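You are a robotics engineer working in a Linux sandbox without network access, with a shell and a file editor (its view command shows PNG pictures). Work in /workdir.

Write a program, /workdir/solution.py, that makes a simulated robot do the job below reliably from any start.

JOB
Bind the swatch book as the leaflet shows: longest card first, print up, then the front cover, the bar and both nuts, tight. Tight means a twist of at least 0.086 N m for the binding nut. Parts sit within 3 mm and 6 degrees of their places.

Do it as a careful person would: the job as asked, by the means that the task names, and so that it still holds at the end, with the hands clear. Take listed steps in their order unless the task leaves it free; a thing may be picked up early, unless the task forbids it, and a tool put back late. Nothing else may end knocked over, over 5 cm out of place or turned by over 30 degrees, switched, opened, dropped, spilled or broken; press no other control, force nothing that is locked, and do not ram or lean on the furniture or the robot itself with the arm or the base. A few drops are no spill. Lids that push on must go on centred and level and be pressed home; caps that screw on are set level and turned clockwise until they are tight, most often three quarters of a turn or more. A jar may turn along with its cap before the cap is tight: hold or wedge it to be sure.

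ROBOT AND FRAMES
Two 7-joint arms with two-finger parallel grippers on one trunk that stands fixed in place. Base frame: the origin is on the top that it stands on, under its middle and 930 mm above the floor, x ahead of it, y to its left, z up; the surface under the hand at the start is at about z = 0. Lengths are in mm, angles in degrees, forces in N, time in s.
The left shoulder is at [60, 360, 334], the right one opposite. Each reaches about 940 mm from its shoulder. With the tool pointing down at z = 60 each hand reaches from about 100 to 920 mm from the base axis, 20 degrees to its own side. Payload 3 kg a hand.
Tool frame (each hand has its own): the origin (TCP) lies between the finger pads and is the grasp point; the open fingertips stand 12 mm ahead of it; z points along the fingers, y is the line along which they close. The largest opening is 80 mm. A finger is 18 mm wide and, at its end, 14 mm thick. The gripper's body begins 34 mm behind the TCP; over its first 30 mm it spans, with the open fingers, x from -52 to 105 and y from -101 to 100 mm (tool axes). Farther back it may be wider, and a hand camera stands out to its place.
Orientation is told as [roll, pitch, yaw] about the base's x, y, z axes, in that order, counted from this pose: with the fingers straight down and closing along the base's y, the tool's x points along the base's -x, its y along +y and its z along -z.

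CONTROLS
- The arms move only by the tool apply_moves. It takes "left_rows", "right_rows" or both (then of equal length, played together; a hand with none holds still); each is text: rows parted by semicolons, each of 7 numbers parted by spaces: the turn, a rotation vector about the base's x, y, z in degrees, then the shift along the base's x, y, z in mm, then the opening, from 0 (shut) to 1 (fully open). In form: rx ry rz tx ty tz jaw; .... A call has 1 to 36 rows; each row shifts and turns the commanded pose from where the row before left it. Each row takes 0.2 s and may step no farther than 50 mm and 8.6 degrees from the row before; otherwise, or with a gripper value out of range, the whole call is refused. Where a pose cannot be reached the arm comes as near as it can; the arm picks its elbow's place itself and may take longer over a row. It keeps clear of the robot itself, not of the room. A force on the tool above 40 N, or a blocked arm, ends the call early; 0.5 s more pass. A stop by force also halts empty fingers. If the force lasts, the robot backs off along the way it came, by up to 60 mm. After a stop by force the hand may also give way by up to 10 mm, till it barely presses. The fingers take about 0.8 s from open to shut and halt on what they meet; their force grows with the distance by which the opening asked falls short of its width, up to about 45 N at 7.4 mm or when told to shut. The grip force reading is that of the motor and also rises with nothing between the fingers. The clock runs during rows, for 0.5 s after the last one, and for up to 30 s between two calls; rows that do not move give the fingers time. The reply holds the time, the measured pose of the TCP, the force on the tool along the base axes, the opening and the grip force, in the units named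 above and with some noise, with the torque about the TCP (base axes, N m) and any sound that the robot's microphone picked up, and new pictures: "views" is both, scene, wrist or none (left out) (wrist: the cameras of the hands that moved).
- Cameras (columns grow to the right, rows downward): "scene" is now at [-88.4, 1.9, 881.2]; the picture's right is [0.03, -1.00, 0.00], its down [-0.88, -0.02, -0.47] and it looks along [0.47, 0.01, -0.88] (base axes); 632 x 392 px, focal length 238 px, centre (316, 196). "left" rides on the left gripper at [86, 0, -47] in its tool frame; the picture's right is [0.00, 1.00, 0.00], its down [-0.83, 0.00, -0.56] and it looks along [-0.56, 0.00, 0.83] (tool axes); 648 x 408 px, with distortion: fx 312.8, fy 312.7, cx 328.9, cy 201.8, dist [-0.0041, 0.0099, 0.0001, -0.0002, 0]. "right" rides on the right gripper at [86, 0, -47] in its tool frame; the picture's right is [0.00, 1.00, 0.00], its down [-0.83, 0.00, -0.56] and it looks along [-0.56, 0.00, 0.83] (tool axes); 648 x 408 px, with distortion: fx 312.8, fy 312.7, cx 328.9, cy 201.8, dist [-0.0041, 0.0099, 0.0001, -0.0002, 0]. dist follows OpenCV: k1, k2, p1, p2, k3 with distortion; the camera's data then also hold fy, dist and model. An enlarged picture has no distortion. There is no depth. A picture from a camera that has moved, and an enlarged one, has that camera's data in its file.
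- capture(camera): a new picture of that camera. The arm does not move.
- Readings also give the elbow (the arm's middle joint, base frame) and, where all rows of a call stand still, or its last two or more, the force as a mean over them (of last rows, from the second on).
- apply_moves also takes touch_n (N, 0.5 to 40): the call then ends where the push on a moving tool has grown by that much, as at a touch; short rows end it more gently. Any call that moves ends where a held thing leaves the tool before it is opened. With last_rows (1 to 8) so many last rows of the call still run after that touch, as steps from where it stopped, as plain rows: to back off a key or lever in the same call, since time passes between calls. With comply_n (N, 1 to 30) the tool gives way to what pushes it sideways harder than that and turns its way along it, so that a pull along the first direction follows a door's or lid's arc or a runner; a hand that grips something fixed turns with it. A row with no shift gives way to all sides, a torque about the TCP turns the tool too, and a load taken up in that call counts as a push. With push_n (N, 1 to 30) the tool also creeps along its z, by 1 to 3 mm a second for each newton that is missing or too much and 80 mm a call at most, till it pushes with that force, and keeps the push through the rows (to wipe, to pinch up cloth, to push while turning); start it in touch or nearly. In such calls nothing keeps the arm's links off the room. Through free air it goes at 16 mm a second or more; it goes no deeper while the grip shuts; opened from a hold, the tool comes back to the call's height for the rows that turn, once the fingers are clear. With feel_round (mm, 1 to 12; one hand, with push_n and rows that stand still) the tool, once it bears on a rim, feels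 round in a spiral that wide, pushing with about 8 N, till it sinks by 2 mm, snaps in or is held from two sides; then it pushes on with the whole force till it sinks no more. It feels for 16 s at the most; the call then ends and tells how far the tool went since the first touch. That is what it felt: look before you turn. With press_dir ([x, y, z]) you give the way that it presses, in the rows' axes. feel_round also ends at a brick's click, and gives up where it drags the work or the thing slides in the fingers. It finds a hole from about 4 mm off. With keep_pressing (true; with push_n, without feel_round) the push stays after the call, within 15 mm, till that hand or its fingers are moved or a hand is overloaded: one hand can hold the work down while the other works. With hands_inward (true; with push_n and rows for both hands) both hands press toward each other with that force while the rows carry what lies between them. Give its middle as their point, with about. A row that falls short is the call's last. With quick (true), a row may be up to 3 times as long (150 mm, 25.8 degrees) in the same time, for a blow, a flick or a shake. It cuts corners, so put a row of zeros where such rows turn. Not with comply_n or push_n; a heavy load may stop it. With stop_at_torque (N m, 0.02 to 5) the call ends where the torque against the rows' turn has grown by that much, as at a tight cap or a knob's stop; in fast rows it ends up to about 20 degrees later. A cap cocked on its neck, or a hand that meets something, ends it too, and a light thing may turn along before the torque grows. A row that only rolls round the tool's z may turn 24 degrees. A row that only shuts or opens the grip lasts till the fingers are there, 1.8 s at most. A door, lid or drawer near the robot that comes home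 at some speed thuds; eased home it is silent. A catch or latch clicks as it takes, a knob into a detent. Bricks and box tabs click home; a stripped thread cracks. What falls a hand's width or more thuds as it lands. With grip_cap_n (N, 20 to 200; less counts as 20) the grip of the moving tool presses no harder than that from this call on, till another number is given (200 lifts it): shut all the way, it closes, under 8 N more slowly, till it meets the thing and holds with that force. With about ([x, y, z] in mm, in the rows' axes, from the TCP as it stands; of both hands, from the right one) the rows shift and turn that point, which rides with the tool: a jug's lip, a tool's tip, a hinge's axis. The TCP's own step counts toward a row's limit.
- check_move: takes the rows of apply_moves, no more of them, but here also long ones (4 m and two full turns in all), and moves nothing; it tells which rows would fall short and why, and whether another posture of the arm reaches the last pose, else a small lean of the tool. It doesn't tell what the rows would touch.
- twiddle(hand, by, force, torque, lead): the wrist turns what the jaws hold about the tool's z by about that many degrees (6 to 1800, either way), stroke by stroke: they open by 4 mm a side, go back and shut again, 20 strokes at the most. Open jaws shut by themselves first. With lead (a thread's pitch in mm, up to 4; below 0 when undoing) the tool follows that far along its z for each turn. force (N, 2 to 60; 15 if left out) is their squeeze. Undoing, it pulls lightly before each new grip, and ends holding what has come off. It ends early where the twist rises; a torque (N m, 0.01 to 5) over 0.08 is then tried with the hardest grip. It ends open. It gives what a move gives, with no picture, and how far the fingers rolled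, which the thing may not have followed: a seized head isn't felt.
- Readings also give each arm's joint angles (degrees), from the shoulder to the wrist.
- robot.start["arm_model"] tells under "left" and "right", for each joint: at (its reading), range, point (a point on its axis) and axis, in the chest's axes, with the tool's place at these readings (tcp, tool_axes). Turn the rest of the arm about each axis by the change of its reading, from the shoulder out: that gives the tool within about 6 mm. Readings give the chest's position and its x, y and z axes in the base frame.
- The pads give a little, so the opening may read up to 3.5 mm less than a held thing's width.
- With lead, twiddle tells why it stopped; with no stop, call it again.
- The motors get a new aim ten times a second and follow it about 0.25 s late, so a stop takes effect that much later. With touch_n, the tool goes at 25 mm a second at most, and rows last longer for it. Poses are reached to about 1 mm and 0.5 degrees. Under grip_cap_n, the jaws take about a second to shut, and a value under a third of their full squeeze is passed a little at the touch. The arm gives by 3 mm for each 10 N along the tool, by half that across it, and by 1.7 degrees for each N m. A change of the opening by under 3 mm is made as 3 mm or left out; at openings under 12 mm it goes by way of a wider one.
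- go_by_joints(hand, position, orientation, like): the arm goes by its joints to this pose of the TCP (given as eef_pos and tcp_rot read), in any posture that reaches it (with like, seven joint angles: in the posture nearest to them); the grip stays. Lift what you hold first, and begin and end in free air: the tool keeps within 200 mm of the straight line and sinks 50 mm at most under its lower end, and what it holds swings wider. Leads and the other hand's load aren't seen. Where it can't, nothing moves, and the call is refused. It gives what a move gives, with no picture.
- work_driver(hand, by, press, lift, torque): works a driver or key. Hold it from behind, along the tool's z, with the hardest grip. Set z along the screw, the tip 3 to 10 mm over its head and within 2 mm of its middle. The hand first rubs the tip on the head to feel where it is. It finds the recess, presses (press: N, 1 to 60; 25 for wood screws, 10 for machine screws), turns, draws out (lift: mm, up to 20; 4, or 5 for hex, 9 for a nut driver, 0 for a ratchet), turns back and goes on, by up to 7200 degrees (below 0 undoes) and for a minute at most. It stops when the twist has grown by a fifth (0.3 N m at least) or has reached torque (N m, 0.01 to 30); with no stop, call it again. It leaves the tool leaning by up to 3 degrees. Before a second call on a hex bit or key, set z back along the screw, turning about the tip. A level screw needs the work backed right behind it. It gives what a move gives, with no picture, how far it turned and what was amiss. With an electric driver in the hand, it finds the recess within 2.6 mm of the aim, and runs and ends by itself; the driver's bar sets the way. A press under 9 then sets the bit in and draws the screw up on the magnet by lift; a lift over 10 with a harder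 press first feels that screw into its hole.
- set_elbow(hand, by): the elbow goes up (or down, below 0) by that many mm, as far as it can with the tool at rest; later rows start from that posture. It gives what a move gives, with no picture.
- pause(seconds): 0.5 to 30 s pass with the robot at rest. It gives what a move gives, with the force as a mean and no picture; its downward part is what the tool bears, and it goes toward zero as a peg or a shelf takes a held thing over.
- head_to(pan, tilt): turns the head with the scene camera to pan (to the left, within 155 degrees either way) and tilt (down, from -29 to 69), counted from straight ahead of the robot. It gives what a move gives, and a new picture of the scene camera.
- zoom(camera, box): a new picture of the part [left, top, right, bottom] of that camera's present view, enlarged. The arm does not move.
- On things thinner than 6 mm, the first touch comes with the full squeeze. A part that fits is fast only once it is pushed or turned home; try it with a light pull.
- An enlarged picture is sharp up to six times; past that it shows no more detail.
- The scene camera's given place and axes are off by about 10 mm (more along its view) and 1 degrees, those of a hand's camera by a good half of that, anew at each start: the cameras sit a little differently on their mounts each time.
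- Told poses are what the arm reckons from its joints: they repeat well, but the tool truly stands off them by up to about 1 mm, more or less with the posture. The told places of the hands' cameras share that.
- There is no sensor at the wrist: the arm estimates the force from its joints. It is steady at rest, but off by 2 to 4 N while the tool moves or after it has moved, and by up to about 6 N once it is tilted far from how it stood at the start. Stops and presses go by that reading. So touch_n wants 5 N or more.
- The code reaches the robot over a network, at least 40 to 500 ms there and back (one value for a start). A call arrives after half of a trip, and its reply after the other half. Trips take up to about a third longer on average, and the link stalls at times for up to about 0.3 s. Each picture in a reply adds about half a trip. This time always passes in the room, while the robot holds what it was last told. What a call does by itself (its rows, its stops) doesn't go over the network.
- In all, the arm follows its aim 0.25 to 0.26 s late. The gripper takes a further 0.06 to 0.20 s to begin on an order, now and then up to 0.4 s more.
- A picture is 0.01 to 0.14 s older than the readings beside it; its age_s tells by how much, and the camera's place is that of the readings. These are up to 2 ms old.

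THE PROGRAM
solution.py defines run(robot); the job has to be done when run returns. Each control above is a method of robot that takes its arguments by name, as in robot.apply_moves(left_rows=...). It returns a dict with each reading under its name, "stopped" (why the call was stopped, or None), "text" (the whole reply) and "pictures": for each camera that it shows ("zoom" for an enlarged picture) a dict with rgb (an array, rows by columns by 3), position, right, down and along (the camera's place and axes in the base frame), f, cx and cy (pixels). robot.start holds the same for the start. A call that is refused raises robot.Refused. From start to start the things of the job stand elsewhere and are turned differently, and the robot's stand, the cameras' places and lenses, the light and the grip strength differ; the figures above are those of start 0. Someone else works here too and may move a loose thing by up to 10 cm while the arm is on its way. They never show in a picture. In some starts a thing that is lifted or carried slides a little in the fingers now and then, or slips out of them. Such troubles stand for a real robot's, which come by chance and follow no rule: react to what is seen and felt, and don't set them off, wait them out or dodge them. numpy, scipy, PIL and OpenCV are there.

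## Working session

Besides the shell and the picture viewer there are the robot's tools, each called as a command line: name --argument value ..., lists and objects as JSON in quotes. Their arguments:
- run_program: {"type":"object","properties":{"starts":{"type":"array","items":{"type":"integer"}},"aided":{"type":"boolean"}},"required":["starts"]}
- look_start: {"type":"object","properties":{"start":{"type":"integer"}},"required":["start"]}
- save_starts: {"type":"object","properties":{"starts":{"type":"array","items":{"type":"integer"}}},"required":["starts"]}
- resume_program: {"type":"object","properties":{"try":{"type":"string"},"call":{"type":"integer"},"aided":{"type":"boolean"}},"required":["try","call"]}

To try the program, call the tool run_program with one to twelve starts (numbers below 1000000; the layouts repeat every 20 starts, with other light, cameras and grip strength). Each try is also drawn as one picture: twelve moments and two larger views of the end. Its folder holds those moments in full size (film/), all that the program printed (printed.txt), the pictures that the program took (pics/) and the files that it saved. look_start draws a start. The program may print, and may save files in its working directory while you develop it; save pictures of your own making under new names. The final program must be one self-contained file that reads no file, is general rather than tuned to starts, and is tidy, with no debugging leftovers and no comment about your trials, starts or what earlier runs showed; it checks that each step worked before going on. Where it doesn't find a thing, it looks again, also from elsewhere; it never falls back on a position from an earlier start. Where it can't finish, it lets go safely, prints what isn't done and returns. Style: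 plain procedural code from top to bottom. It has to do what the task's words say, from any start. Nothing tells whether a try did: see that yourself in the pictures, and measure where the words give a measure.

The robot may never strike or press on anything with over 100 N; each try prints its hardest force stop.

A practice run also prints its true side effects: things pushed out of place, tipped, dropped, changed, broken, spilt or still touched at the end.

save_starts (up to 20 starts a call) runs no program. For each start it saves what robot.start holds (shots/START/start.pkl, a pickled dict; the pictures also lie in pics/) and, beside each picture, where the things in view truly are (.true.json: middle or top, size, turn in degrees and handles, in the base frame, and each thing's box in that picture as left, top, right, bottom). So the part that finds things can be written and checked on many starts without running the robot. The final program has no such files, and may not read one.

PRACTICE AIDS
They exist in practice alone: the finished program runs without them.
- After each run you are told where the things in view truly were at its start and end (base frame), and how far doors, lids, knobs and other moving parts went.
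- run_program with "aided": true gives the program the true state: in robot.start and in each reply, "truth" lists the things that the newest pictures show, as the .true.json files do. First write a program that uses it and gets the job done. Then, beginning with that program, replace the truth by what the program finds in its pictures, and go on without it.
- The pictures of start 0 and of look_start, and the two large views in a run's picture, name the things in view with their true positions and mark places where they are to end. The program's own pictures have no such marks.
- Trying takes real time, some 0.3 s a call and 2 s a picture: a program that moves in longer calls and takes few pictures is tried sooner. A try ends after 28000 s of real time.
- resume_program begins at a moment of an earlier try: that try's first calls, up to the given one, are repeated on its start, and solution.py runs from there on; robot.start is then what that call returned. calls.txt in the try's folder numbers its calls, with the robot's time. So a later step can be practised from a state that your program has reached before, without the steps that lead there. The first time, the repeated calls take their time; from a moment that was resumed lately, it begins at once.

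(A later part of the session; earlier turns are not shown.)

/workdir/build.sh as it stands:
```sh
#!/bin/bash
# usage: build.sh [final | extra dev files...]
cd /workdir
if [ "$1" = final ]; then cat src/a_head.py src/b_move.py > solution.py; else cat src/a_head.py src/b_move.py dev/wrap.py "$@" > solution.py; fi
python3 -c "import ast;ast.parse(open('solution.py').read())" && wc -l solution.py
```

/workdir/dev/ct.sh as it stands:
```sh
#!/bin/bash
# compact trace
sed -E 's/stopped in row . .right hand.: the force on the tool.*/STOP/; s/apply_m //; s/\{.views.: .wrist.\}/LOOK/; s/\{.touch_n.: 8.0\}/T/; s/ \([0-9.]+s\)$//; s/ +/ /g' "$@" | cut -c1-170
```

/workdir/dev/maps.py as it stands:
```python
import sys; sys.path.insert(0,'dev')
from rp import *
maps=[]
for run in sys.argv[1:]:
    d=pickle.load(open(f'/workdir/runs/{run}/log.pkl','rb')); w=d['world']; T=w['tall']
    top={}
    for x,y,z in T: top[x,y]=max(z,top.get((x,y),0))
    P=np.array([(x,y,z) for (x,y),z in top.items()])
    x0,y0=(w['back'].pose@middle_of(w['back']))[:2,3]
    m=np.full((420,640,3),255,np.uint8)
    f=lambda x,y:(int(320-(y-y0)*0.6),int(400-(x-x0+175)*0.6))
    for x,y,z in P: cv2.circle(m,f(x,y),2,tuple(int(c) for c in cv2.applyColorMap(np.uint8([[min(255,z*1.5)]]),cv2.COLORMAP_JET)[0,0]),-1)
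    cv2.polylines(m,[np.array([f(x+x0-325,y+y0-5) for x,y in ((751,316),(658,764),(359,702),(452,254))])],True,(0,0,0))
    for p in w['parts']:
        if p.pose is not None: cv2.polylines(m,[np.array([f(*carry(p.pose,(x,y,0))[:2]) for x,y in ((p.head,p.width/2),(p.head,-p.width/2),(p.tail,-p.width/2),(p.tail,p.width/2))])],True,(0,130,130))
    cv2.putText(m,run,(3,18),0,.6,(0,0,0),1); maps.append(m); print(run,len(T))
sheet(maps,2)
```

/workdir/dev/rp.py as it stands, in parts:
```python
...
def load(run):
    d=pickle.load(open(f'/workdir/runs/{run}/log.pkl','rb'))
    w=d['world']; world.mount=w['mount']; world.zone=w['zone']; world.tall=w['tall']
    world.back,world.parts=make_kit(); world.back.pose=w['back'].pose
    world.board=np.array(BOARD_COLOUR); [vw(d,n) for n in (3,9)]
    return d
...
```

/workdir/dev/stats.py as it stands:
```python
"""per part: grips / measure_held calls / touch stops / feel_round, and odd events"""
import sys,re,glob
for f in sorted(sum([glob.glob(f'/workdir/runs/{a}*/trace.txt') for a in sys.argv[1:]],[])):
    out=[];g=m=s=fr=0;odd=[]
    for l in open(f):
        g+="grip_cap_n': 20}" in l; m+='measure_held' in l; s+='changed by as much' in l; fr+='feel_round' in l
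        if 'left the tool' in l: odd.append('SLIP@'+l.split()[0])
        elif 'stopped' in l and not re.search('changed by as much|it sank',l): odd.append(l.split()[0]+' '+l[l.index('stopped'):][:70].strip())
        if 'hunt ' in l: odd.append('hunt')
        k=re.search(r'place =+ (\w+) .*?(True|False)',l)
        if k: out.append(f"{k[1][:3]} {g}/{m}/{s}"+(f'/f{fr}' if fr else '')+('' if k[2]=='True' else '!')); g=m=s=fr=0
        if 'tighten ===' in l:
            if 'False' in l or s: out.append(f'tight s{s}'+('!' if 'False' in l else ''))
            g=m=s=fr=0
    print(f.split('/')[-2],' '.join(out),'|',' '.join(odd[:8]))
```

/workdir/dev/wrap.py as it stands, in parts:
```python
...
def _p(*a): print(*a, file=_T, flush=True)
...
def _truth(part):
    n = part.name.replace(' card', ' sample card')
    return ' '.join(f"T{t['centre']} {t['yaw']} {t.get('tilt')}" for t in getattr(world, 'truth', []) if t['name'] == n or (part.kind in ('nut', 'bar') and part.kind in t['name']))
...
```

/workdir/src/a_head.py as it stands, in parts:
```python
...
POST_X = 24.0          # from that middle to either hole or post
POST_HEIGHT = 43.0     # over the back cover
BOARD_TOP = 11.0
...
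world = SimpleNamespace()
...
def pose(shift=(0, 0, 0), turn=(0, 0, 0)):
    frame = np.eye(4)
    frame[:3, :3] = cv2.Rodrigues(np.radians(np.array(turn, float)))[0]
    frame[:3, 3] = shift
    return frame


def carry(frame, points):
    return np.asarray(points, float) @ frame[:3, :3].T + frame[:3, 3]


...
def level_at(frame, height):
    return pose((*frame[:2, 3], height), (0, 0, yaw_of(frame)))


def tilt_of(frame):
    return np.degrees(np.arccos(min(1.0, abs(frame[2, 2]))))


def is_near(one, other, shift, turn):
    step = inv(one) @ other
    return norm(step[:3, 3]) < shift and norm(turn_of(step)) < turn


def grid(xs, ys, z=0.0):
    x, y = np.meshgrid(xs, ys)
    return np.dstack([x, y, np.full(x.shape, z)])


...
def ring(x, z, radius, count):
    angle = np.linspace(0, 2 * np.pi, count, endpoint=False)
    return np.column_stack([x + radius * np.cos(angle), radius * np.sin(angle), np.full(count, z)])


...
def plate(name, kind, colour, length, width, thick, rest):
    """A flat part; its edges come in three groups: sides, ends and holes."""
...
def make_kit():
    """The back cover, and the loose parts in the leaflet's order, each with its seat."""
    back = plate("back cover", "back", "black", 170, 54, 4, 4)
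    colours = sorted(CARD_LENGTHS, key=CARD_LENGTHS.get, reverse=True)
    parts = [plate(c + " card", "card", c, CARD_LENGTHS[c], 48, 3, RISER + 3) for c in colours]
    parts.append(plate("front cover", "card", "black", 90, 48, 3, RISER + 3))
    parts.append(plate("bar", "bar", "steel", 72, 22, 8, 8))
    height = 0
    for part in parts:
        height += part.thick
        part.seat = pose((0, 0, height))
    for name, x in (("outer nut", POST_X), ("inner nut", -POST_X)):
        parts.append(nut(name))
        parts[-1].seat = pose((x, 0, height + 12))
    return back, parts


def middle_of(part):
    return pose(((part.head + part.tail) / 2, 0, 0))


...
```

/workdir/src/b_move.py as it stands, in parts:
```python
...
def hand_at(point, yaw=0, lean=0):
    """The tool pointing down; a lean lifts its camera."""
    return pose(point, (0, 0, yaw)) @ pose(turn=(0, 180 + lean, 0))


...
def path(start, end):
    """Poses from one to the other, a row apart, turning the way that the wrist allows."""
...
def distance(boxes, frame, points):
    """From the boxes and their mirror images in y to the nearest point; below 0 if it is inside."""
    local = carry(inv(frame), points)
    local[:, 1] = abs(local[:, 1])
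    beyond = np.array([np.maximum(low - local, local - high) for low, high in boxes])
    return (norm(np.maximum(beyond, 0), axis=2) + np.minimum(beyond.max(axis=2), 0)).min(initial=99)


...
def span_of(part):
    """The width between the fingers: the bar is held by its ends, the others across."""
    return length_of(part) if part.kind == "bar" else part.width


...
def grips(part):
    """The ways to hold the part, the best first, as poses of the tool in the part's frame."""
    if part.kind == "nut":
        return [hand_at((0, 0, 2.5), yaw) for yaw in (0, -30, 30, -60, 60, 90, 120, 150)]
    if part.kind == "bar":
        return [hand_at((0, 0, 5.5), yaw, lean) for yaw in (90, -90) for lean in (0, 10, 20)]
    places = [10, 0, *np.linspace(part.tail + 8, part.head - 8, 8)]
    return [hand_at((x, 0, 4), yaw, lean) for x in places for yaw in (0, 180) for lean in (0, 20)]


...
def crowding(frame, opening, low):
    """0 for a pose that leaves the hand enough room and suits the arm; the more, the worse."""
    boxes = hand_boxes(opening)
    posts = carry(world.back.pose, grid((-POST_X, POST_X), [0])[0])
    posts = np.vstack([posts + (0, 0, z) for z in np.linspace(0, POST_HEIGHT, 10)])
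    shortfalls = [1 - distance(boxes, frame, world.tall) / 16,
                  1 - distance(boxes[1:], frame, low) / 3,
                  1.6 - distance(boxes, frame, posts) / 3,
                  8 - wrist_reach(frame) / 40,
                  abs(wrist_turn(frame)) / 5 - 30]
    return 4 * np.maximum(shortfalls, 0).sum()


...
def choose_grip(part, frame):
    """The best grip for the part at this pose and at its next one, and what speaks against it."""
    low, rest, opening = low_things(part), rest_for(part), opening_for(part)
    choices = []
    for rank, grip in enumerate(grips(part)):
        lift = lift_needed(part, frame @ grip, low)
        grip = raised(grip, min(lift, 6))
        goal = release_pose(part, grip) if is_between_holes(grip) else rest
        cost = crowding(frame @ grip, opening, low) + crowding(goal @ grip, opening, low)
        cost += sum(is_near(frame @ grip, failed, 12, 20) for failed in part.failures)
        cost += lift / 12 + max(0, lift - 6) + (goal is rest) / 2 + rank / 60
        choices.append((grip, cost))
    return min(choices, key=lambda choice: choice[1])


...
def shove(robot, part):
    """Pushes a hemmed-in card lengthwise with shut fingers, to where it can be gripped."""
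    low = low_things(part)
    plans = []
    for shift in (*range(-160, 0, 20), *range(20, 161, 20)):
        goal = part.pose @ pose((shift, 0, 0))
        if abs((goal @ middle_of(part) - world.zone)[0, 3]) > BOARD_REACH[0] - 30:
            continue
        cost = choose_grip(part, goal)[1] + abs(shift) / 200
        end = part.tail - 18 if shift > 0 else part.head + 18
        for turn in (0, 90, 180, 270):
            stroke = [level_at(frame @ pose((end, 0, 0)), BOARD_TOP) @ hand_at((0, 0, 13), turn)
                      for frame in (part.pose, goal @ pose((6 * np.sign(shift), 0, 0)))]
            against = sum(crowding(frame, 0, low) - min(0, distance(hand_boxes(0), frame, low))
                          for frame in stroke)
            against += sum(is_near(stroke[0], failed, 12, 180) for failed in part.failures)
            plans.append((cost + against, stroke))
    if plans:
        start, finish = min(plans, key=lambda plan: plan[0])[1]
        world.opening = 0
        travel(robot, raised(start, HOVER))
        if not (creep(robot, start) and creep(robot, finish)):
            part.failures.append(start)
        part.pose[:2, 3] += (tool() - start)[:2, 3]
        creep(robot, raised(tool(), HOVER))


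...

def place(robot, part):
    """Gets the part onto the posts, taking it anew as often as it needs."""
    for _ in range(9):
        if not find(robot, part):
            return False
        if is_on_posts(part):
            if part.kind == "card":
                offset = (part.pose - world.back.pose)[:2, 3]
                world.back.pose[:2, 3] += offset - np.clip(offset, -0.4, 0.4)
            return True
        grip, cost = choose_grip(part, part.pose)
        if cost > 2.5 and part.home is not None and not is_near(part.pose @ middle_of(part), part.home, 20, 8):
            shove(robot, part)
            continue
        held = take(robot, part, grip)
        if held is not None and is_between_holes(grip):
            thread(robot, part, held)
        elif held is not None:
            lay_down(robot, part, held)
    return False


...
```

```bash
cd /workdir && python3 - <<'EOF'
b=open('src/b_move.py').read()
def sub(s,old,new):
    assert s.count(old)==1,(s.count(old),old); return s.replace(old,new)
b=sub(b,'''    posts = carry(world.back.pose, grid((-POST_X, POST_X), [0])[0])
    posts = np.vstack([posts + (0, 0, z) for z in np.linspace(0, POST_HEIGHT, 10)])
''','')
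b=sub(b,"1.6 - distance(boxes, frame, posts) / 3","1 - distance(boxes, frame, carry(world.back.pose, world.back.posts)) / 3")
b=sub(b,"for yaw in (0, 180) for lean in (0, 20)]","for yaw in (0, 180) for lean in (0, 20, 30)]")
b=sub(b,"rank / 60","rank / 80")
b=sub(b,'''        end = part.tail - 18 if shift > 0 else part.head + 18
        for turn in (0, 90, 180, 270):
            stroke = [level_at(frame @ pose((end, 0, 0)), BOARD_TOP) @ hand_at((0, 0, 13), turn)
                      for frame in (part.pose, goal @ pose((6 * np.sign(shift), 0, 0)))]
''','''        behind = part.pose @ pose((part.tail - 18 if shift > 0 else part.head + 18, 0, 0))
        behind = level_at(behind, max(BOARD_TOP + 1, behind[2, 3] - part.thick))
        for turn in (0, 90, 180, 270):
            stroke = [behind @ hand_at((x, 0, 12), turn) for x in (0, shift + 6 * np.sign(shift))]
''')
b=sub(b,'''        if cost > 2.5 and part.home is not None and not is_near(part.pose @ middle_of(part), part.home, 20, 8):
''','''        if cost > 2.5 and is_astray(part):
''')
b=sub(b,'''def place(robot, part):''','''def is_astray(part):
    """Whether it is a card that does not lie level on strips."""
    on_strips = abs(part.pose[2, 3] - BOARD_TOP - part.rest) < 2 and tilt_of(part.pose) < 3
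    return part.kind == "card" and not on_strips


def place(robot, part):''')
open('src/b_move.py','w').write(b)
a=open('src/a_head.py').read()
a=sub(a,'''    back = plate("back cover", "back", "black", 170, 54, 4, 4)
''','''    back = plate("back cover", "back", "black", 170, 54, 4, 4)
    back.posts = np.vstack([ring(x, z, 2.5, 6) for x in (POST_X, -POST_X)
                            for z in np.linspace(0, POST_HEIGHT, 10)])
''')
open('src/a_head.py','w').write(a)
EOF
./build.sh; export OMP_NUM_THREADS=1; python3 dev/t_plan.py 018_start18 018_start45 018_start48 018_start52 019_start71 019_start56 019_start61 019_start72 019_start75 019_start78 | sed 's/10,4.0,l-0,y0 c0.00/ok/g'
python3 - <<'EOF'
import pickle
for run in ('019_start56','019_start72','016_start50'):
    d=pickle.load(open(f'/workdir/runs/{run}/log.pkl','rb'))
    for name,k,r in d['log']:
        if k.get('grip_cap_n')==20 and abs(r['right_tcp_rot'][1])>15: print(run,r['right_eef_pos'],r['right_tcp_rot'],r['right_joint angles'])
print([j['range'] for j in d['start']['arm_model']['right']['joints']] if 'joints' in d['start']['arm_model']['right'] else d['start']['arm_model']['right'])
EOF
```

```text
1097 solution.py
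018_start18 105 red ok | blu ok | gre ok | whi ok | pur ok | ora ok | yel -54,4.4,l30,y180 c1.01 ->[450. 112.] ok | fro ok | bar 0,5.9,l10,y-90 c0.08 | out 0,2.5,l-0,y0 c0.00 | inn 0,2.5,l-0,y30 c0.03
018_start45 -45 red ok | blu ok | gre 10,4.0,l-0,y0 c0.76 | whi ok | pur ok | ora ok | yel -54,4.4,l30,y180 c3.05 ->[450. 112.] ok | fro 10,4.0,l20,y0 c0.01 | bar 0,5.9,l10,y-90 c0.08 | out 0,2.5,l-0,y0 c0.00 | inn 0,2.5,l-0,y30 c0.10
018_start48 5 red ok | blu ok | gre 10,4.0,l20,y0 c0.93 | whi ok | pur ok | ora ok | yel -54,4.4,l30,y180 c2.46 ->[450. 112.] ok | fro ok | bar 0,5.9,l10,y-90 c0.08 | out 0,2.5,l-0,y-30 c0.39 | inn 0,2.5,l-0,y30 c1.97
018_start52 -95 red ok | blu ok | gre 10,4.0,l20,y0 c0.92 | whi ok | pur ok | ora ok | yel -54,4.4,l30,y180 c2.29 ->[450. 112.] ok | fro 10,4.0,l20,y0 c0.01 | bar 0,5.9,l10,y-90 c0.08 | out 0,2.5,l-0,y0 c0.00 | inn 0,2.5,l-0,y30 c0.03
019_start71 -96 red ok | blu ok | gre 10,4.0,l20,y0 c2.07 | whi ok | pur ok | ora ok | yel -54,4.4,l30,y180 c2.25 ->[450. 112.] ok | fro 10,4.0,l20,y0 c0.01 | bar 0,5.9,l10,y-90 c0.08 | out 0,2.5,l-0,y0 c0.00 | inn 0,2.5,l-0,y30 c0.03
019_start56 -45 red -11,4.0,l-0,y0 c0.54 | blu ok | gre 10,4.0,l20,y0 c0.01 | whi ok | pur ok | ora -10,4.0,l-0,y0 c3.36 | yel -54,4.4,l30,y180 c2.28 ->[451. 112.] ok | fro 10,4.0,l20,y0 c0.01 | bar 0,5.9,l10,y-90 c0.08 | out 0,2.5,l-0,y0 c0.00 | inn 0,2.5,l-0,y30 c1.11
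019_start61 -45 red ok | blu ok | gre 10,4.0,l-0,y0 c0.61 | whi ok | pur ok | ora ok | yel -54,4.4,l30,y180 c2.26 ->[451. 112.] ok | fro 10,4.0,l20,y0 c0.01 | bar 0,5.9,l10,y-90 c0.08 | out 0,2.5,l-0,y0 c0.00 | inn 0,2.5,l-0,y30 c0.03
019_start72 -95 red ok | blu ok | gre 10,4.0,l20,y0 c0.92 | whi ok | pur ok | ora ok | yel -54,4.4,l30,y180 c3.02 ->[450. 112.] ok | fro 10,4.0,l20,y0 c0.01 | bar 0,5.9,l10,y-90 c0.08 | out 0,2.5,l-0,y0 c0.00 | inn 0,2.5,l-0,y30 c0.03
019_start75 -95 red ok | blu ok | gre 10,4.0,l20,y0 c0.92 | whi ok | pur ok | ora ok | yel -54,4.4,l30,y180 c1.40 ->[450. 112.] ok | fro 10,4.0,l20,y0 c0.01 | bar 0,5.9,l10,y-90 c0.08 | out 0,2.5,l-0,y0 c0.00 | inn 0,2.5,l-0,y30 c0.03
019_start78 105 red ok | blu ok | gre ok | whi ok | pur ok | ora ok | yel -54,4.4,l30,y180 c1.34 ->[450. 112.] ok | fro ok | bar 0,5.9,l10,y-90 c0.08 | out 0,2.5,l-0,y0 c0.00 | inn 0,2.5,l-0,y30 c0.03
0.0898439884185791
019_start56 [347.0, -234.3, 26.5] [-0.1, 19.9, 0.3] [55.3, 17.4, -28.2, 155.5, 33.3, 31.8, -5.3]
019_start56 [421.8, 144.5, 25.8] [-0.1, 20.1, -179.7] [68.1, 40.0, -13.6, 115.1, -29.5, 16.9, -94.2]
019_start56 [422.3, 143.7, 26.3] [-0.1, 20.2, -179.4] [67.7, 39.8, -13.3, 115.3, -30.4, 16.7, -93.9]
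019_start56 [422.4, 144.0, 26.1] [0.0, 19.7, -179.3] [67.1, 39.8, -12.7, 115.1, -29.8, 17.2, -94.8]
019_start56 [421.0, 143.4, 26.2] [-0.3, 20.1, -179.4] [69.1, 39.9, -14.6, 115.8, -28.2, 16.1, -95.4]
019_start56 [417.1, 144.0, 26.0] [0.1, 20.3, 179.7] [70.3, 39.9, -15.2, 115.8, -28.0, 16.8, -94.0]
019_start56 [416.6, 143.3, 26.2] [-0.3, 19.9, 179.7] [71.2, 39.9, -16.1, 116.4, -25.4, 16.0, -96.1]
019_start56 [296.9, -156.2, 26.2] [0.1, 19.9, 0.2] [72.3, 17.4, -29.0, 156.0, 44.8, 32.0, 0.2]
019_start72 [346.5, -284.9, 26.0] [-0.1, 19.9, -0.1] [35.3, 14.6, -18.0, 158.9, 21.9, 28.2, -4.0]
019_start72 [422.1, 94.4, 25.8] [-0.2, 20.1, -180.0] [60.2, 35.5, -10.0, 122.3, -45.0, 14.1, -84.3]
019_start72 [297.2, -207.4, 26.1] [0.1, 20.0, 0.3] [69.5, 15.6, -32.5, 160.5, 43.2, 30.1, -5.5]
016_start50 [425.2, 195.7, 26.6] [-0.1, 20.1, -179.6] [61.4, 44.2, -4.1, 104.1, -35.0, 24.9, -90.7]
{'at': [4.5, 0.87, 4.43, 123.57, -0.22, 55.5, 9.12], 'range': [[-164.0, 164.0], [-99.0, 99.0], [-164.0, 164.0], [6.0, 174.0], [-164.0, 164.0], [-33.0, 179.0], [-209.0, 119.0]], 'point': [[60.0, -360.0, 0.0], [60.0, -360.0, 0.0], [64.8, -359.6, 316.0], [146.3, -346.8, 314.8], [505.2, -290.2, 165.6], [505.2, -290.2, 165.6], [592.2, -276.6, 58.7]], 'axis': [[0.0, 0.0, 1.0], [-0.0784, 0.9969, 0.0], [0.0151, 0.0012, 0.9999], [-0.1553, 0.9879, 0.0012], [0.8146, 0.1287, -0.5655], [-0.1574, 0.9875, -0.002], [0.0014, -0.0018, -1.0]], 'slides': [False, False, False, False, False, False, False], 'tcp': [592.4, -276.8, -41.3], 'tool_axes': [[-1.0, 0.001, -0.0014], [0.001, 1.0, -0.0018], [0.0014, -0.0018, -1.0]]}
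```

```bash
cd /workdir && sed -i 's/for yaw in (0, 180) for lean in (0, 20, 30)\]/for yaw in (0, 180) for lean in (0, 20)]/; s#rank / 80#rank / 60#' src/b_move.py && export OMP_NUM_THREADS=1 && python3 dev/maps.py 019_start56 019_start61 019_start71 019_start72
```

```text
019_start56 20487
019_start61 17407
019_start71 19197
019_start72 19039
```

View /tmp/m.png

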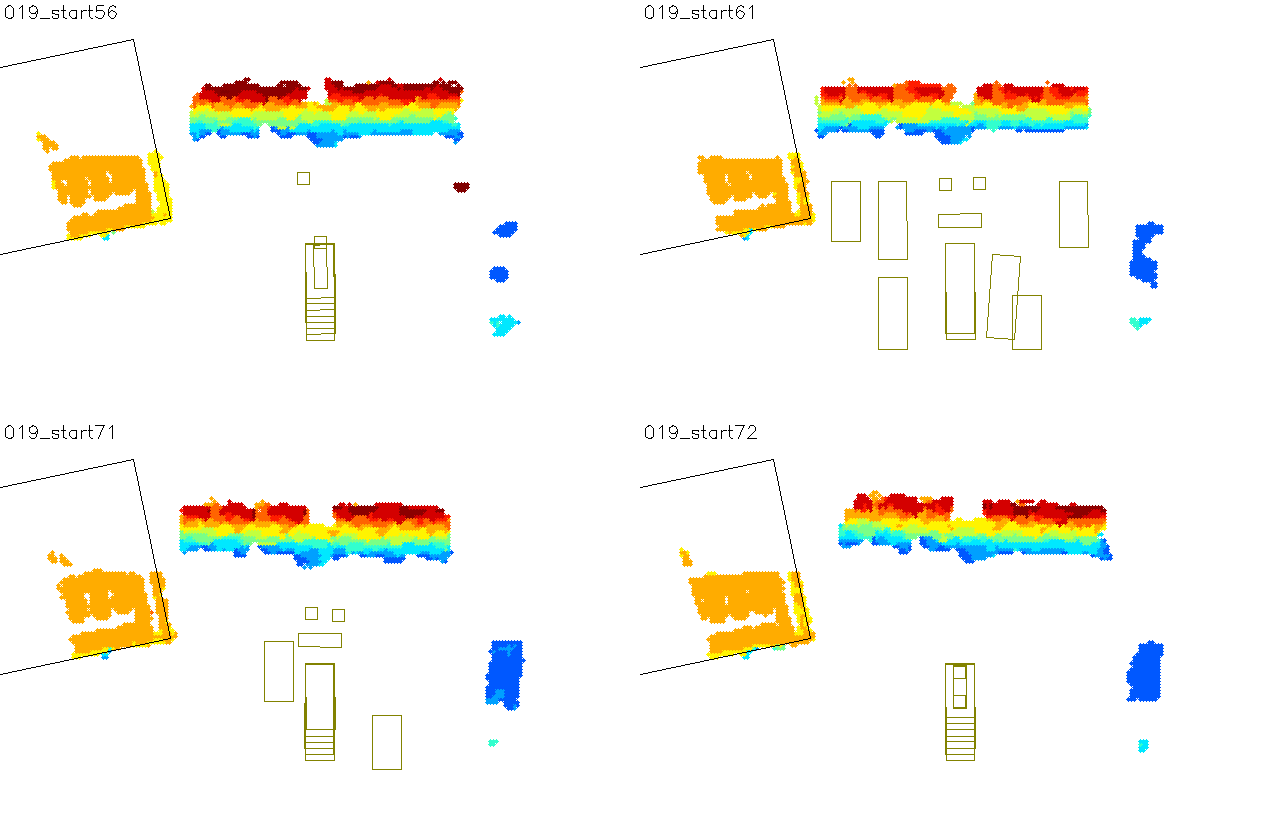

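```bash
cd /workdir && cat > dev/drops.py <<'EOF'
# practice only: opens the fingers somewhere on the way to the posts, to exercise the recovery; no tightening
_rng = None; _dropped = set(); _PROB = 0.45
_thread = thread
def thread(robot, part, held):
    world.cur = part
    try: return _thread(robot, part, held)
    finally: world.cur = None
_play = play
def play(robot, frames, **o):
    global _rng
    if _rng is None: _rng = np.random.default_rng(int(abs(robot.start['right_eef_pos'][1]) * 10) + int(robot.start['pictures']['right']['rgb'].sum() % 1000))
    step = (frames[-1] - frames[0])[:3, 3]
    cur = getattr(world, 'cur', None)
    if cur is not None and world.opening == 0 and norm(step[:2]) > 15 and cur.name not in _dropped:
        _dropped.add(cur.name)
        if _rng.random() < _PROB and cur.kind != 'nut':
            t = min(1, _rng.random() * 1.3)
            goal = frames[int(t * (len(frames) - 1))].copy(); goal[:3, 3] = frames[0][:3, 3] + t * step
            _play(robot, path(frames[0], goal))
            _p('DROP', cur.name, f'{t:.2f}')
            robot.apply_moves(right_rows=f'0 0 0 0 0 0 {min(80, span_of(cur) + 8) / 80};' * 2 + f'0 0 0 0 0 0 {min(80, span_of(cur) + 8) / 80}')
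            world.reply = robot.apply_moves(right_rows=f'0 0 0 0 0 0 {span_of(cur) * 0.6 / 80}', views='wrist')
            _p('DROPPED', _truth(cur))
            return False
    return _play(robot, frames, **o)
def tighten(robot, part): return True
_place = place
def place(robot, part):
    if part.kind == 'nut': raise _Stop
    return _place(robot, part)
EOF
./build.sh dev/drops.py
```

```text
1127 solution.py
```

run_program --starts '[91,92,76,62,63,64]' --aided true

```text
start 91: the program ran to its end; ended at 565 s after 263 calls; force stops 1, the hardest at 40 N; side effects: none; picture: runs/020_start91/film.png
truly, at the start (base frame, mm): back cover middle [325.0, -95.0, 34.0], turned -90.0 degrees; red sample card middle [435.0, -207.0, 21.0], turned -90.0 degrees; blue sample card middle [310.0, 95.0, 21.0], turned -90.0 degrees; green sample card middle [305.0, -285.0, 21.0], turned -90.0 degrees; white sample card middle [450.0, 17.0, 21.0], turned -90.0 degrees; purple sample card middle [295.0, 17.0, 21.0], turned -90.0 degrees; orange sample card middle [460.0, -285.0, 21.0], turned -90.0 degrees; yellow sample card middle [465.0, 95.0, 21.0], turned -90.0 degrees; front cover middle [280.0, -207.0, 21.0], turned -90.0 degrees; binding bar middle [450.0, -95.0, 15.0], turned 0.0 degrees; binding nut middle [495.0, -80.0, 17.0], turned -157.0 degrees; binding nut middle [491.0, -125.0, 17.0], turned -16.0 degrees; swatch book leaflet middle [676.0, -88.0, 133.0], turned -91.0 degrees; outsize tag pack middle [390.0, -400.0, 18.0], turned 174.0 degrees; sponge middle [510.0, -410.0, 16.0]; rubber stamp middle [280.0, -390.0, 39.0], turned -90.0 degrees
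truly, at the end (base frame, mm): back cover middle [325.0, -95.0, 34.0], turned -90.0 degrees; red sample card middle [329.0, -94.0, 16.0], turned -91.0 degrees; blue sample card middle [335.0, -94.0, 19.0], turned -91.0 degrees; green sample card middle [340.0, -94.0, 22.0], turned -91.0 degrees; white sample card middle [345.0, -94.0, 25.0], turned -91.0 degrees; purple sample card middle [350.0, -95.0, 28.0], turned 90.0 degrees; orange sample card middle [355.0, -95.0, 31.0], turned -90.0 degrees; yellow sample card middle [359.0, -95.0, 34.0], turned -90.0 degrees; front cover middle [365.0, -95.0, 37.0], turned -90.0 degrees; binding bar middle [372.0, -95.0, 42.0], turned 90.0 degrees; binding nut middle [504.0, -86.0, 17.0], turned -164.0 degrees; binding nut middle [491.0, -125.0, 17.0], turned -16.0 degrees; beige work board middle [375.0, -95.0, 10.0], turned -90.0 degrees; swatch book leaflet middle [676.0, -88.0, 133.0], turned -91.0 degrees; printed sheet middle [555.0, 439.0, 118.0], its own corners [[750.0, 245.0, 118.0], [659.0, 693.0, 118.0], [360.0, 632.0, 118.0], [451.0, 184.0, 118.0]], 100% lying open; printed sheet middle [555.0, 435.0, 118.0], its own corners [[748.0, 240.0, 118.0], [661.0, 689.0, 118.0], [362.0, 631.0, 118.0], [449.0, 182.0, 118.0]], 100% lying open
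calls 263 time 564.4

start 92: the program ran to its end; ended at 516 s after 269 calls; force stops 0; side effects: none; picture: runs/020_start92/film.png
truly, at the start (base frame, mm): back cover middle [325.0, -95.0, 34.0], turned -90.0 degrees; red sample card middle [435.0, -207.0, 21.0], turned -90.0 degrees; blue sample card middle [310.0, 95.0, 21.0], turned -90.0 degrees; green sample card middle [305.0, -285.0, 21.0], turned -90.0 degrees; white sample card middle [450.0, 17.0, 21.0], turned -90.0 degrees; purple sample card middle [295.0, 17.0, 21.0], turned -90.0 degrees; orange sample card middle [460.0, -285.0, 21.0], turned -90.0 degrees; yellow sample card middle [465.0, 95.0, 21.0], turned -90.0 degrees; front cover middle [280.0, -207.0, 21.0], turned -90.0 degrees; binding bar middle [450.0, -95.0, 15.0], turned 0.0 degrees; binding nut middle [505.0, -67.0, 17.0], turned -90.0 degrees; binding nut middle [505.0, -123.0, 17.0], turned -90.0 degrees; outsize tag pack middle [390.0, -400.0, 18.0], turned 174.0 degrees; sponge middle [510.0, -410.0, 16.0]; rubber stamp middle [280.0, -390.0, 39.0], turned -90.0 degrees; printed sheet middle [555.0, 409.0, 113.0], its own corners [[751.0, 216.0, 113.0], [658.0, 664.0, 113.0], [359.0, 602.0, 113.0], [452.0, 154.0, 113.0]], 100% lying open
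truly, at the end (base frame, mm): back cover middle [325.0, -95.0, 34.0], turned -90.0 degrees; red sample card middle [331.0, -95.0, 16.0], turned -90.0 degrees; blue sample card middle [336.0, -95.0, 19.0], turned -90.0 degrees; green sample card middle [340.0, -95.0, 22.0], turned -90.0 degrees; white sample card middle [345.0, -95.0, 25.0], turned -90.0 degrees; purple sample card middle [350.0, -95.0, 28.0], turned -90.0 degrees; orange sample card middle [355.0, -95.0, 31.0], turned -90.0 degrees; yellow sample card middle [361.0, -95.0, 34.0], turned -90.0 degrees; front cover middle [366.0, -95.0, 37.0], turned -90.0 degrees; binding bar middle [373.0, -95.0, 42.0], turned 90.0 degrees; binding nut middle [505.0, -68.0, 17.0], turned -90.0 degrees; binding nut middle [505.0, -124.0, 17.0], turned -90.0 degrees; beige work board middle [375.0, -96.0, 10.0], turned -90.0 degrees; swatch book leaflet middle [680.0, -124.0, 133.0], turned -93.0 degrees; printed sheet middle [555.0, 439.0, 118.0], its own corners [[750.0, 245.0, 118.0], [659.0, 693.0, 118.0], [360.0, 632.0, 118.0], [451.0, 184.0, 118.0]], 100% lying open; printed sheet middle [555.0, 435.0, 118.0], its own corners [[748.0, 240.0, 118.0], [661.0, 689.0, 118.0], [362.0, 631.0, 118.0], [449.0, 182.0, 118.0]], 100% lying open
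calls 269 time 515.6

start 76: the program ran to its end; ended at 366 s after 165 calls; force stops 0; side effects: none; picture: runs/020_start76/film.png
truly, at the start (base frame, mm): back cover middle [325.0, -45.0, 34.0], turned -90.0 degrees; red sample card middle [435.0, -157.0, 21.0], turned -90.0 degrees; blue sample card middle [310.0, 145.0, 21.0], turned -90.0 degrees; green sample card middle [305.0, -235.0, 21.0], turned -90.0 degrees; white sample card middle [450.0, 67.0, 21.0], turned -90.0 degrees; purple sample card middle [295.0, 67.0, 21.0], turned -90.0 degrees; orange sample card middle [460.0, -235.0, 21.0], turned -90.0 degrees; yellow sample card middle [465.0, 145.0, 21.0], turned -90.0 degrees; front cover middle [280.0, -157.0, 21.0], turned -90.0 degrees; binding bar middle [450.0, -45.0, 15.0], turned 0.0 degrees; binding nut middle [524.0, -20.0, 17.0], turned -90.0 degrees; binding nut middle [505.0, -73.0, 17.0], turned -90.0 degrees; sponge middle [510.0, -360.0, 16.0]; job card middle [670.0, -370.0, 0.0], its own corners [[708.0, -433.0, 0.0], [708.0, -306.0, 0.0], [632.0, -306.0, 0.0], [632.0, -433.0, 0.0]], 100% lying open; printed sheet middle [555.0, 459.0, 113.0], its own corners [[750.0, 266.0, 113.0], [658.0, 714.0, 113.0], [359.0, 652.0, 113.0], [452.0, 205.0, 113.0]], 100% lying open; printed sheet middle [555.0, 463.0, 114.0], its own corners [[749.0, 268.0, 114.0], [660.0, 716.0, 114.0], [361.0, 657.0, 114.0], [450.0, 209.0, 114.0]], 100% lying open
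truly, at the end (base frame, mm): back cover middle [325.0, -45.0, 34.0], turned -90.0 degrees; red sample card middle [330.0, -45.0, 17.0], turned -90.0 degrees; blue sample card middle [335.0, -45.0, 20.0], turned -90.0 degrees; green sample card middle [340.0, -45.0, 23.0], turned -90.0 degrees; white sample card middle [419.0, 17.0, 14.0], turned -88.0 degrees; purple sample card middle [295.0, 67.0, 21.0], turned -90.0 degrees; orange sample card middle [460.0, -235.0, 21.0], turned -90.0 degrees; yellow sample card middle [465.0, 145.0, 21.0], turned -90.0 degrees; front cover middle [280.0, -157.0, 21.0], turned -90.0 degrees; binding bar middle [450.0, -45.0, 15.0], turned 1.0 degrees; binding nut middle [524.0, -20.0, 17.0], turned -90.0 degrees; binding nut middle [505.0, -73.0, 17.0], turned -90.0 degrees; beige work board middle [375.0, -45.0, 10.0], turned -90.0 degrees; swatch book leaflet middle [672.0, -55.0, 133.0], turned -90.0 degrees; printed sheet middle [555.0, 489.0, 118.0], its own corners [[750.0, 295.0, 118.0], [659.0, 743.0, 118.0], [360.0, 682.0, 118.0], [451.0, 235.0, 118.0]], 100% lying open; printed sheet middle [555.0, 486.0, 118.0], its own corners [[748.0, 291.0, 118.0], [661.0, 739.0, 118.0], [361.0, 681.0, 118.0], [449.0, 232.0, 118.0]], 100% lying open
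Not done: white card, purple card, orange card, yellow card, front cover, bar, outer nut, inner nut
calls 165 time 365.9

start 62: the program ran to its end; ended at 425 s after 226 calls; force stops 0; side effects: none; picture: runs/020_start62/film.png
truly, at the start (base frame, mm): back cover middle [325.0, 5.0, 34.0], turned -90.0 degrees; red sample card middle [435.0, -107.0, 21.0], turned -90.0 degrees; blue sample card middle [310.0, 195.0, 21.0], turned -90.0 degrees; green sample card middle [305.0, -185.0, 21.0], turned -90.0 degrees; white sample card middle [450.0, 117.0, 21.0], turned -90.0 degrees; purple sample card middle [295.0, 117.0, 21.0], turned -90.0 degrees; orange sample card middle [460.0, -185.0, 21.0], turned -90.0 degrees; yellow sample card middle [465.0, 195.0, 21.0], turned -90.0 degrees; front cover middle [280.0, -107.0, 21.0], turned -90.0 degrees; binding bar middle [450.0, 5.0, 15.0], turned 0.0 degrees; binding nut middle [525.0, 33.0, 17.0], turned -70.0 degrees; binding nut middle [505.0, -23.0, 17.0], turned -90.0 degrees; sponge middle [510.0, -310.0, 16.0]; outsize tag pack middle [390.0, -300.0, 18.0], turned 174.0 degrees; printed sheet middle [555.0, 509.0, 113.0], its own corners [[751.0, 316.0, 113.0], [658.0, 764.0, 113.0], [359.0, 702.0, 113.0], [452.0, 254.0, 113.0]], 100% lying open; printed sheet middle [555.0, 512.0, 114.0], its own corners [[749.0, 318.0, 114.0], [660.0, 766.0, 114.0], [361.0, 707.0, 114.0], [450.0, 259.0, 114.0]], 100% lying open
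truly, at the end (base frame, mm): back cover middle [325.0, 5.0, 34.0], turned -90.0 degrees; red sample card middle [330.0, 5.0, 16.0], turned -90.0 degrees; blue sample card middle [335.0, 5.0, 19.0], turned -91.0 degrees; green sample card middle [340.0, 5.0, 22.0], turned -91.0 degrees; white sample card middle [345.0, 5.0, 25.0], turned -90.0 degrees; purple sample card middle [350.0, 4.0, 28.0], turned -90.0 degrees; orange sample card middle [355.0, 5.0, 31.0], turned -90.0 degrees; yellow sample card middle [360.0, 5.0, 34.0], turned -90.0 degrees; front cover middle [365.0, 5.0, 37.0], turned -90.0 degrees; binding bar middle [372.0, 4.0, 42.0], turned 90.0 degrees; binding nut middle [525.0, 33.0, 17.0], turned -70.0 degrees; binding nut middle [505.0, -23.0, 17.0], turned -90.0 degrees; beige work board middle [375.0, 5.0, 10.0], turned -90.0 degrees; printed sheet middle [555.0, 539.0, 118.0], its own corners [[750.0, 345.0, 118.0], [659.0, 793.0, 118.0], [360.0, 732.0, 118.0], [451.0, 284.0, 118.0]], 100% lying open; printed sheet middle [555.0, 535.0, 118.0], its own corners [[748.0, 340.0, 118.0], [661.0, 789.0, 118.0], [362.0, 731.0, 118.0], [449.0, 282.0, 118.0]], 100% lying open; printed sheet middle [555.0, 532.0, 117.0], its own corners [[750.0, 338.0, 117.0], [659.0, 786.0, 117.0], [360.0, 726.0, 117.0], [451.0, 278.0, 117.0]], 100% lying open
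calls 226 time 424.6

start 63: the program ran to its end; ended at 1056 s after 391 calls; force stops 0; side effects: none; picture: runs/020_start63/film.png
truly, at the start (base frame, mm): back cover middle [325.0, 5.0, 34.0], turned -90.0 degrees; red sample card middle [435.0, -107.0, 21.0], turned -90.0 degrees; blue sample card middle [310.0, 195.0, 21.0], turned -90.0 degrees; green sample card middle [305.0, -185.0, 21.0], turned -90.0 degrees; white sample card middle [450.0, 117.0, 21.0], turned -90.0 degrees; purple sample card middle [295.0, 117.0, 21.0], turned -90.0 degrees; orange sample card middle [460.0, -185.0, 21.0], turned -90.0 degrees; yellow sample card middle [465.0, 195.0, 21.0], turned -90.0 degrees; front cover middle [280.0, -107.0, 21.0], turned -90.0 degrees; binding bar middle [450.0, 5.0, 15.0], turned 0.0 degrees; binding nut middle [505.0, 33.0, 17.0], turned -90.0 degrees; binding nut middle [505.0, -23.0, 17.0], turned -90.0 degrees; printed sheet middle [555.0, 509.0, 113.0], its own corners [[751.0, 316.0, 113.0], [658.0, 764.0, 113.0], [359.0, 702.0, 113.0], [452.0, 254.0, 113.0]], 100% lying open; printed sheet middle [555.0, 512.0, 114.0], its own corners [[749.0, 318.0, 114.0], [660.0, 766.0, 114.0], [361.0, 707.0, 114.0], [450.0, 259.0, 114.0]], 100% lying open; printed sheet middle [555.0, 516.0, 115.0], its own corners [[750.0, 322.0, 115.0], [659.0, 770.0, 114.0], [360.0, 710.0, 114.0], [451.0, 262.0, 114.0]], 100% lying open; printed sheet bundle middle [556.0, 509.0, 102.0], turned 101.0 degrees
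truly, at the end (base frame, mm): back cover middle [336.0, 8.0, 38.0], turned -93.0 degrees; red sample card middle [341.0, 7.0, 20.0], turned -92.0 degrees; blue sample card middle [347.0, 8.0, 23.0], turned -93.0 degrees; green sample card middle [310.0, 195.0, 21.0], turned 90.0 degrees; white sample card middle [450.0, 117.0, 21.0], turned -90.0 degrees; purple sample card middle [295.0, 117.0, 21.0], turned -90.0 degrees; orange sample card middle [460.0, -185.0, 21.0], turned -90.0 degrees; yellow sample card middle [465.0, 195.0, 21.0], turned -90.0 degrees; front cover middle [280.0, -107.0, 21.0], turned -90.0 degrees; binding bar middle [450.0, 5.0, 15.0], turned 0.0 degrees; binding nut middle [505.0, 33.0, 17.0], turned -90.0 degrees; binding nut middle [505.0, -23.0, 17.0], turned -90.0 degrees; printed sheet middle [555.0, 539.0, 118.0], its own corners [[750.0, 345.0, 118.0], [659.0, 793.0, 118.0], [360.0, 732.0, 118.0], [451.0, 284.0, 118.0]], 100% lying open; printed sheet middle [555.0, 535.0, 118.0], its own corners [[748.0, 340.0, 118.0], [661.0, 789.0, 118.0], [362.0, 731.0, 118.0], [449.0, 282.0, 118.0]], 100% lying open; printed sheet middle [555.0, 532.0, 117.0], its own corners [[750.0, 338.0, 117.0], [659.0, 786.0, 117.0], [360.0, 726.0, 117.0], [451.0, 278.0, 117.0]], 100% lying open; printed sheet middle [555.0, 529.0, 117.0], its own corners [[749.0, 334.0, 117.0], [660.0, 783.0, 117.0], [361.0, 723.0, 117.0], [450.0, 275.0, 117.0]], 100% lying open
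Not done: green card, white card, purple card, orange card, yellow card, front cover, bar, outer nut, inner nut
calls 391 time 1055.8

start 64: the program ran to its end; ended at 615 s after 311 calls; force stops 0; side effects: none; picture: runs/020_start64/film.png
truly, at the start (base frame, mm): back cover middle [325.0, 55.0, 34.0], turned -90.0 degrees; red sample card middle [435.0, -57.0, 21.0], turned -90.0 degrees; blue sample card middle [310.0, 245.0, 21.0], turned -90.0 degrees; green sample card middle [305.0, -135.0, 21.0], turned -90.0 degrees; white sample card middle [450.0, 167.0, 21.0], turned -90.0 degrees; purple sample card middle [295.0, 167.0, 21.0], turned -90.0 degrees; orange sample card middle [460.0, -135.0, 21.0], turned -90.0 degrees; yellow sample card middle [465.0, 245.0, 21.0], turned -90.0 degrees; front cover middle [280.0, -57.0, 21.0], turned -90.0 degrees; binding bar middle [450.0, 55.0, 15.0], turned 0.0 degrees; binding nut middle [523.0, 75.0, 17.0], turned 78.0 degrees; binding nut middle [505.0, 27.0, 17.0], turned -90.0 degrees; printed sheet middle [555.0, 559.0, 113.0], its own corners [[751.0, 366.0, 113.0], [658.0, 814.0, 113.0], [359.0, 752.0, 113.0], [452.0, 304.0, 113.0]], 100% lying open; printed sheet middle [555.0, 562.0, 114.0], its own corners [[749.0, 368.0, 114.0], [660.0, 816.0, 114.0], [361.0, 757.0, 114.0], [450.0, 309.0, 114.0]], 100% lying open; printed sheet middle [555.0, 566.0, 115.0], its own corners [[750.0, 372.0, 115.0], [659.0, 820.0, 114.0], [360.0, 760.0, 114.0], [451.0, 312.0, 114.0]], 100% lying open; printed sheet bundle middle [556.0, 559.0, 102.0], turned 101.0 degrees
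truly, at the end (base frame, mm): back cover middle [325.0, 55.0, 34.0], turned -90.0 degrees; red sample card middle [330.0, 55.0, 16.0], turned -90.0 degrees; blue sample card middle [335.0, 55.0, 19.0], turned -91.0 degrees; green sample card middle [340.0, 55.0, 22.0], turned -90.0 degrees; white sample card middle [344.0, 55.0, 25.0], turned -90.0 degrees; purple sample card middle [350.0, 55.0, 28.0], turned -91.0 degrees; orange sample card middle [355.0, 55.0, 31.0], turned -90.0 degrees; yellow sample card middle [359.0, 55.0, 34.0], turned -90.0 degrees; front cover middle [364.0, 55.0, 37.0], turned -90.0 degrees; binding bar middle [371.0, 55.0, 42.0], turned 90.0 degrees; binding nut middle [523.0, 75.0, 17.0], turned 78.0 degrees; binding nut middle [507.0, 29.0, 17.0], turned -90.0 degrees; beige work board middle [375.0, 55.0, 10.0], turned -90.0 degrees; printed sheet middle [555.0, 589.0, 118.0], its own corners [[750.0, 395.0, 118.0], [659.0, 843.0, 118.0], [360.0, 782.0, 118.0], [451.0, 334.0, 118.0]], 100% lying open; printed sheet middle [555.0, 585.0, 118.0], its own corners [[748.0, 390.0, 118.0], [661.0, 839.0, 118.0], [362.0, 781.0, 118.0], [449.0, 332.0, 118.0]], 100% lying open; printed sheet middle [555.0, 582.0, 117.0], its own corners [[750.0, 388.0, 117.0], [659.0, 836.0, 117.0], [360.0, 776.0, 117.0], [451.0, 328.0, 117.0]], 100% lying open
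calls 311 time 614.9
```

```bash
cd /workdir; python3 dev/stats.py 020; for s in 91 92 76 62 63 64; do echo "== $s"; grep -n -E 'DROP|SHOVED|LAID|=====' runs/020_start$s/trace.txt | dev/ct.sh | sed -E 's/ book .*//; s/place =+//; s/ (shove|lay_down) //' | cut -c1-90 | paste -sd'|' ; done
```

```text
020_start62 red 1/3/1 blu 3/5/1 gre 1/3/0 whi 2/4/0 pur 1/3/2 ora 2/4/0 yel 2/4/0 fro 1/3/0 bar 1/3/0 | hunt
020_start63 red 1/3/1 blu 1/3/0 gre 9/78/62/f31! | hunt
020_start64 red 1/3/0 blu 1/3/0 gre 3/5/4 whi 2/4/0 pur 1/3/0 ora 1/3/0 yel 3/5/0 fro 4/5/3 bar 2/4/4 | hunt
020_start76 red 1/3/0 blu 1/3/1 gre 2/4/0 whi 3/2/0! | hunt hunt SLIP@#104 hunt hunt
020_start91 red 1/1/0 blu 1/3/1 gre 1/3/3/f1 whi 1/3/1 pur 2/4/1 ora 2/4/0 yel 3/5/1 fro 1/3/0 bar 1/1/5 | hunt hunt hunt hunt hunt #257 stopped in row 2 (right hand): the force on the tool passed its limit hunt
020_start92 red 2/4/2/f1 blu 2/4/2/f1 gre 1/3/0 whi 1/3/0 pur 1/3/1 ora 1/3/0 yel 2/4/0 fro 1/3/0 bar 2/4/2/f1 | hunt hunt hunt hunt hunt
== 91
41:DROP red card 1.00|44:DROPPED T[330.0, -95.0, 17.0] -90.0 0|48:LAID red card [329.6 -94.9 22. ] [0. 0. 0.1]|53:  red card True|79:  blue card True|107:  green card True|133:  white card True|145:DROP purple card 0.95|148:DROPPED T[347.0, -83.0, 47.0] -89.0 53|152:LAID purple card [347.1 -87.5 22. ] [0. 0. 0.3]|167:SHOVED purple card [393.4 -47.4 16.4] [-5.6 -0.1 -1.2]|177:SHOVED purple card [494.5 -46.4 16.2] [-5.6 -0.1 -0.5]|204:  purple card True|216:DROP orange card 0.81|219:DROPPED T[374.0, -132.0, 24.0] -90.0 30|223:LAID orange card [ 374.6 -131.8 22. ] [0. 0. 0.1]|238:SHOVED orange card [ 400. -133.5 25.2] [29.9 -0. -0.2]|248:SHOVED orange card [ 422.8 -140.8 23.8] [24.3 -0.1 -0.1]|278:  orange card True|294:LAID yellow card [449.6 17. 22. ] [0. 0. 0.4]|306:DROP yellow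 card 0.20|309:DROPPED T[433.0, -6.0, 18.0] -87.0 7|313:LAID yellow card [432.1 -4.8 22. ] [0. 0. 0.3]|340:  yellow card True|365:  front cover True|382:DROP bar 1.00|385:DROPPED T[371.0, -95.0, 42.0] 91.0 0|389:LAID bar [371.7 -94.6 19. ] [0. 0. 0.4]|433:  bar True
== 92
41:DROP red card 1.00|44:DROPPED T[331.0, -95.0, 39.0] -90.0 17|48:LAID red card [329.2 -94.7 22. ] [0. 0. 0.1]|130:  red card True|142:DROP blue card 1.00|145:DROPPED T[335.0, -96.0, 41.0] -88.0 17|149:LAID blue card [335.4 -93.4 22. ] [0. 0. 0.1]|228:  blue card True|253:  green card True|278:  white card True|304:  purple card True|329:  orange card True|345:LAID yellow card [448.6 17.3 22. ] [0. 0. 0.2]|370:  yellow card True|395:  front cover True|407:DROP bar 0.39|410:DROPPED T[435.0, -88.0, 15.0] -5.0 0|414:LAID bar [419.9 -95.3 19. ] [ 0. 0. -59.8]|446:  bar True
== 76
54:  red card True|80:  blue card True|92:DROP green card 1.00|95:DROPPED T[340.0, -44.0, 42.0] -91.0 16|99:LAID green card [339.5 -45.3 22. ] [0. 0. 0.2]|152:  green card True|166:LAID white card [450.1 67. 22. ] [0. 0. 0.1]|178:DROP white card 0.70|181:DROPPED T[378.0, -5.0, 20.0] -90.0 19|185:LAID white card [376.8 -11.7 22. ] [0. 0. 0.1]|205:SHOVED white card [403.6 -4.9 21.5] [-19.9 -0. -0.4]|215:SHOVED white card [422.1 0.2 20.7] [-16.7 0.1 -0.3]|225:SHOVED white card [439.7 5.5 18.7] [-12.1 -0.2 1.4]|235:SHOVED white card [406. 8.9 18.4] [-12.1 0.1 2.2]|245:SHOVED white card [388.2 11.5 18. ] [-12. 0. 1.8]|255:SHOVED white card [423. 14.4 17.8] [-11.9 -0. 1.4]|267:  white card False
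== 62
55:  red card True|67:DROP blue card 0.98|70:DROPPED T[329.0, 29.0, 20.0] -80.0 11|74:LAID blue card [334.7 8.9 22. ] [0. 0. 0.1]|103:LAID blue card [309.7 194.8 22. ] [ 0. 0. -0.2]|129:  blue card True|154:  green card True|166:DROP white card 0.56|169:DROPPED T[392.0, 56.0, 17.0] -90.0 4|173:LAID white card [391.6 55.2 22. ] [0. 0. 0.1]|199:  white card True|226:  purple card True|238:DROP orange card 0.08|241:DROPPED T[452.0, -170.0, 21.0] -90.0 0|245:LAID orange card [ 451.9 -169.6 22. ] [0. 0. 0.1]|270:  orange card True|286:LAID yellow card [449.9 116.5 22. ] [0. 0. 0.3]|311:  yellow card True|336:  front cover True|361:  bar True
== 63
55:  red card True|80:  blue card True|92:DROP green card 1.00|95:DROPPED T[340.0, 5.0, 42.0] -92.0 16|99:LAID green card [339.4 5.4 22. ] [ 0. 0. -0.1]|157:LAID green card [ 435. -107.2 22. ] [ 0. 0. -0.4]|222:LAID green card [310.6 195.1 22. ] [ 0. 0. -0.1]|293:LAID green card [ 434.2 -107.1 22. ] [ 0. 0. -0.]|312:LAID green card [310.5 194.6 22. ] [ 0. 0. -0.1]|349:LAID green card [ 435.2 -107. 22. ] [ 0. 0. -0.3]|420:LAID green card [310.9 194.4 22. ] [0. 0. 0.1]|494:LAID green card [ 434.9 -107.3 22. ] [ 0. 0. -0.1]|540:LAID green card [310.3 194.6 22. ] [ 0. 0. -0.2]|541:  green card False
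== 64
54:  red card True|79:  blue card True|91:DROP green card 0.73|94:DROPPED T[332.0, 5.0, 15.0] -89.0 5|98:LAID green card [330.9 4.8 22. ] [0. 0. 0.6]|109:SHOVED green card [370. 5.3 15.8] [ 5.1 -0.4 1.2]|119:SHOVED green card [396.2 3.6 15.5] [ 5.1 -0.3 0.4]|130:SHOVED green card [469.6 0.8 15.6] [ 5. -0.4 0.4]|156:LAID green card [435.9 -55.8 22. ] [0. 0. 0.3]|181:  green card True|193:DROP white card 0.11|196:DROPPED T[439.0, 155.0, 21.0] -89.0 0|200:LAID white card [439.7 155.3 22. ] [0. 0. 0.1]|225:  white card True|250:  purple card True|275:  orange card True|291:LAID yellow card [448.9 167.9 22. ] [0. 0. 0.3]|303:DROP yellow card 0.18|306:DROPPED T[433.0, 144.0, 18.0] -89.0 7|310:LAID yellow card [433.1 147.5 22. ] [0. 0. 0.1]|336:  yellow card True|348:DROP front cover 0.18|351:DROPPED T[296.0, -35.0, 19.0] -89.0 15|355:LAID front cover [296. -35.7 22. ] [0. 0. 0.3]|384:SHOVED front cover [356.2 -13.8 14.2] [-0.6 -2.3 -0.2]|394:SHOVED front cover [229.5 -13.3 13.4] [-0.4 -0. -0.1]|411:LAID front cover [280.7 -56.1 22. ] [0. 0. 0.4]|436:  front cover True|471:DROP bar 0.22|474:DROPPED T[448.0, 57.0, 15.0] 33.0 0|478:LAID bar [446.2 59.3 19. ] [ 0. 0. -51.1]|504:  bar True
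```

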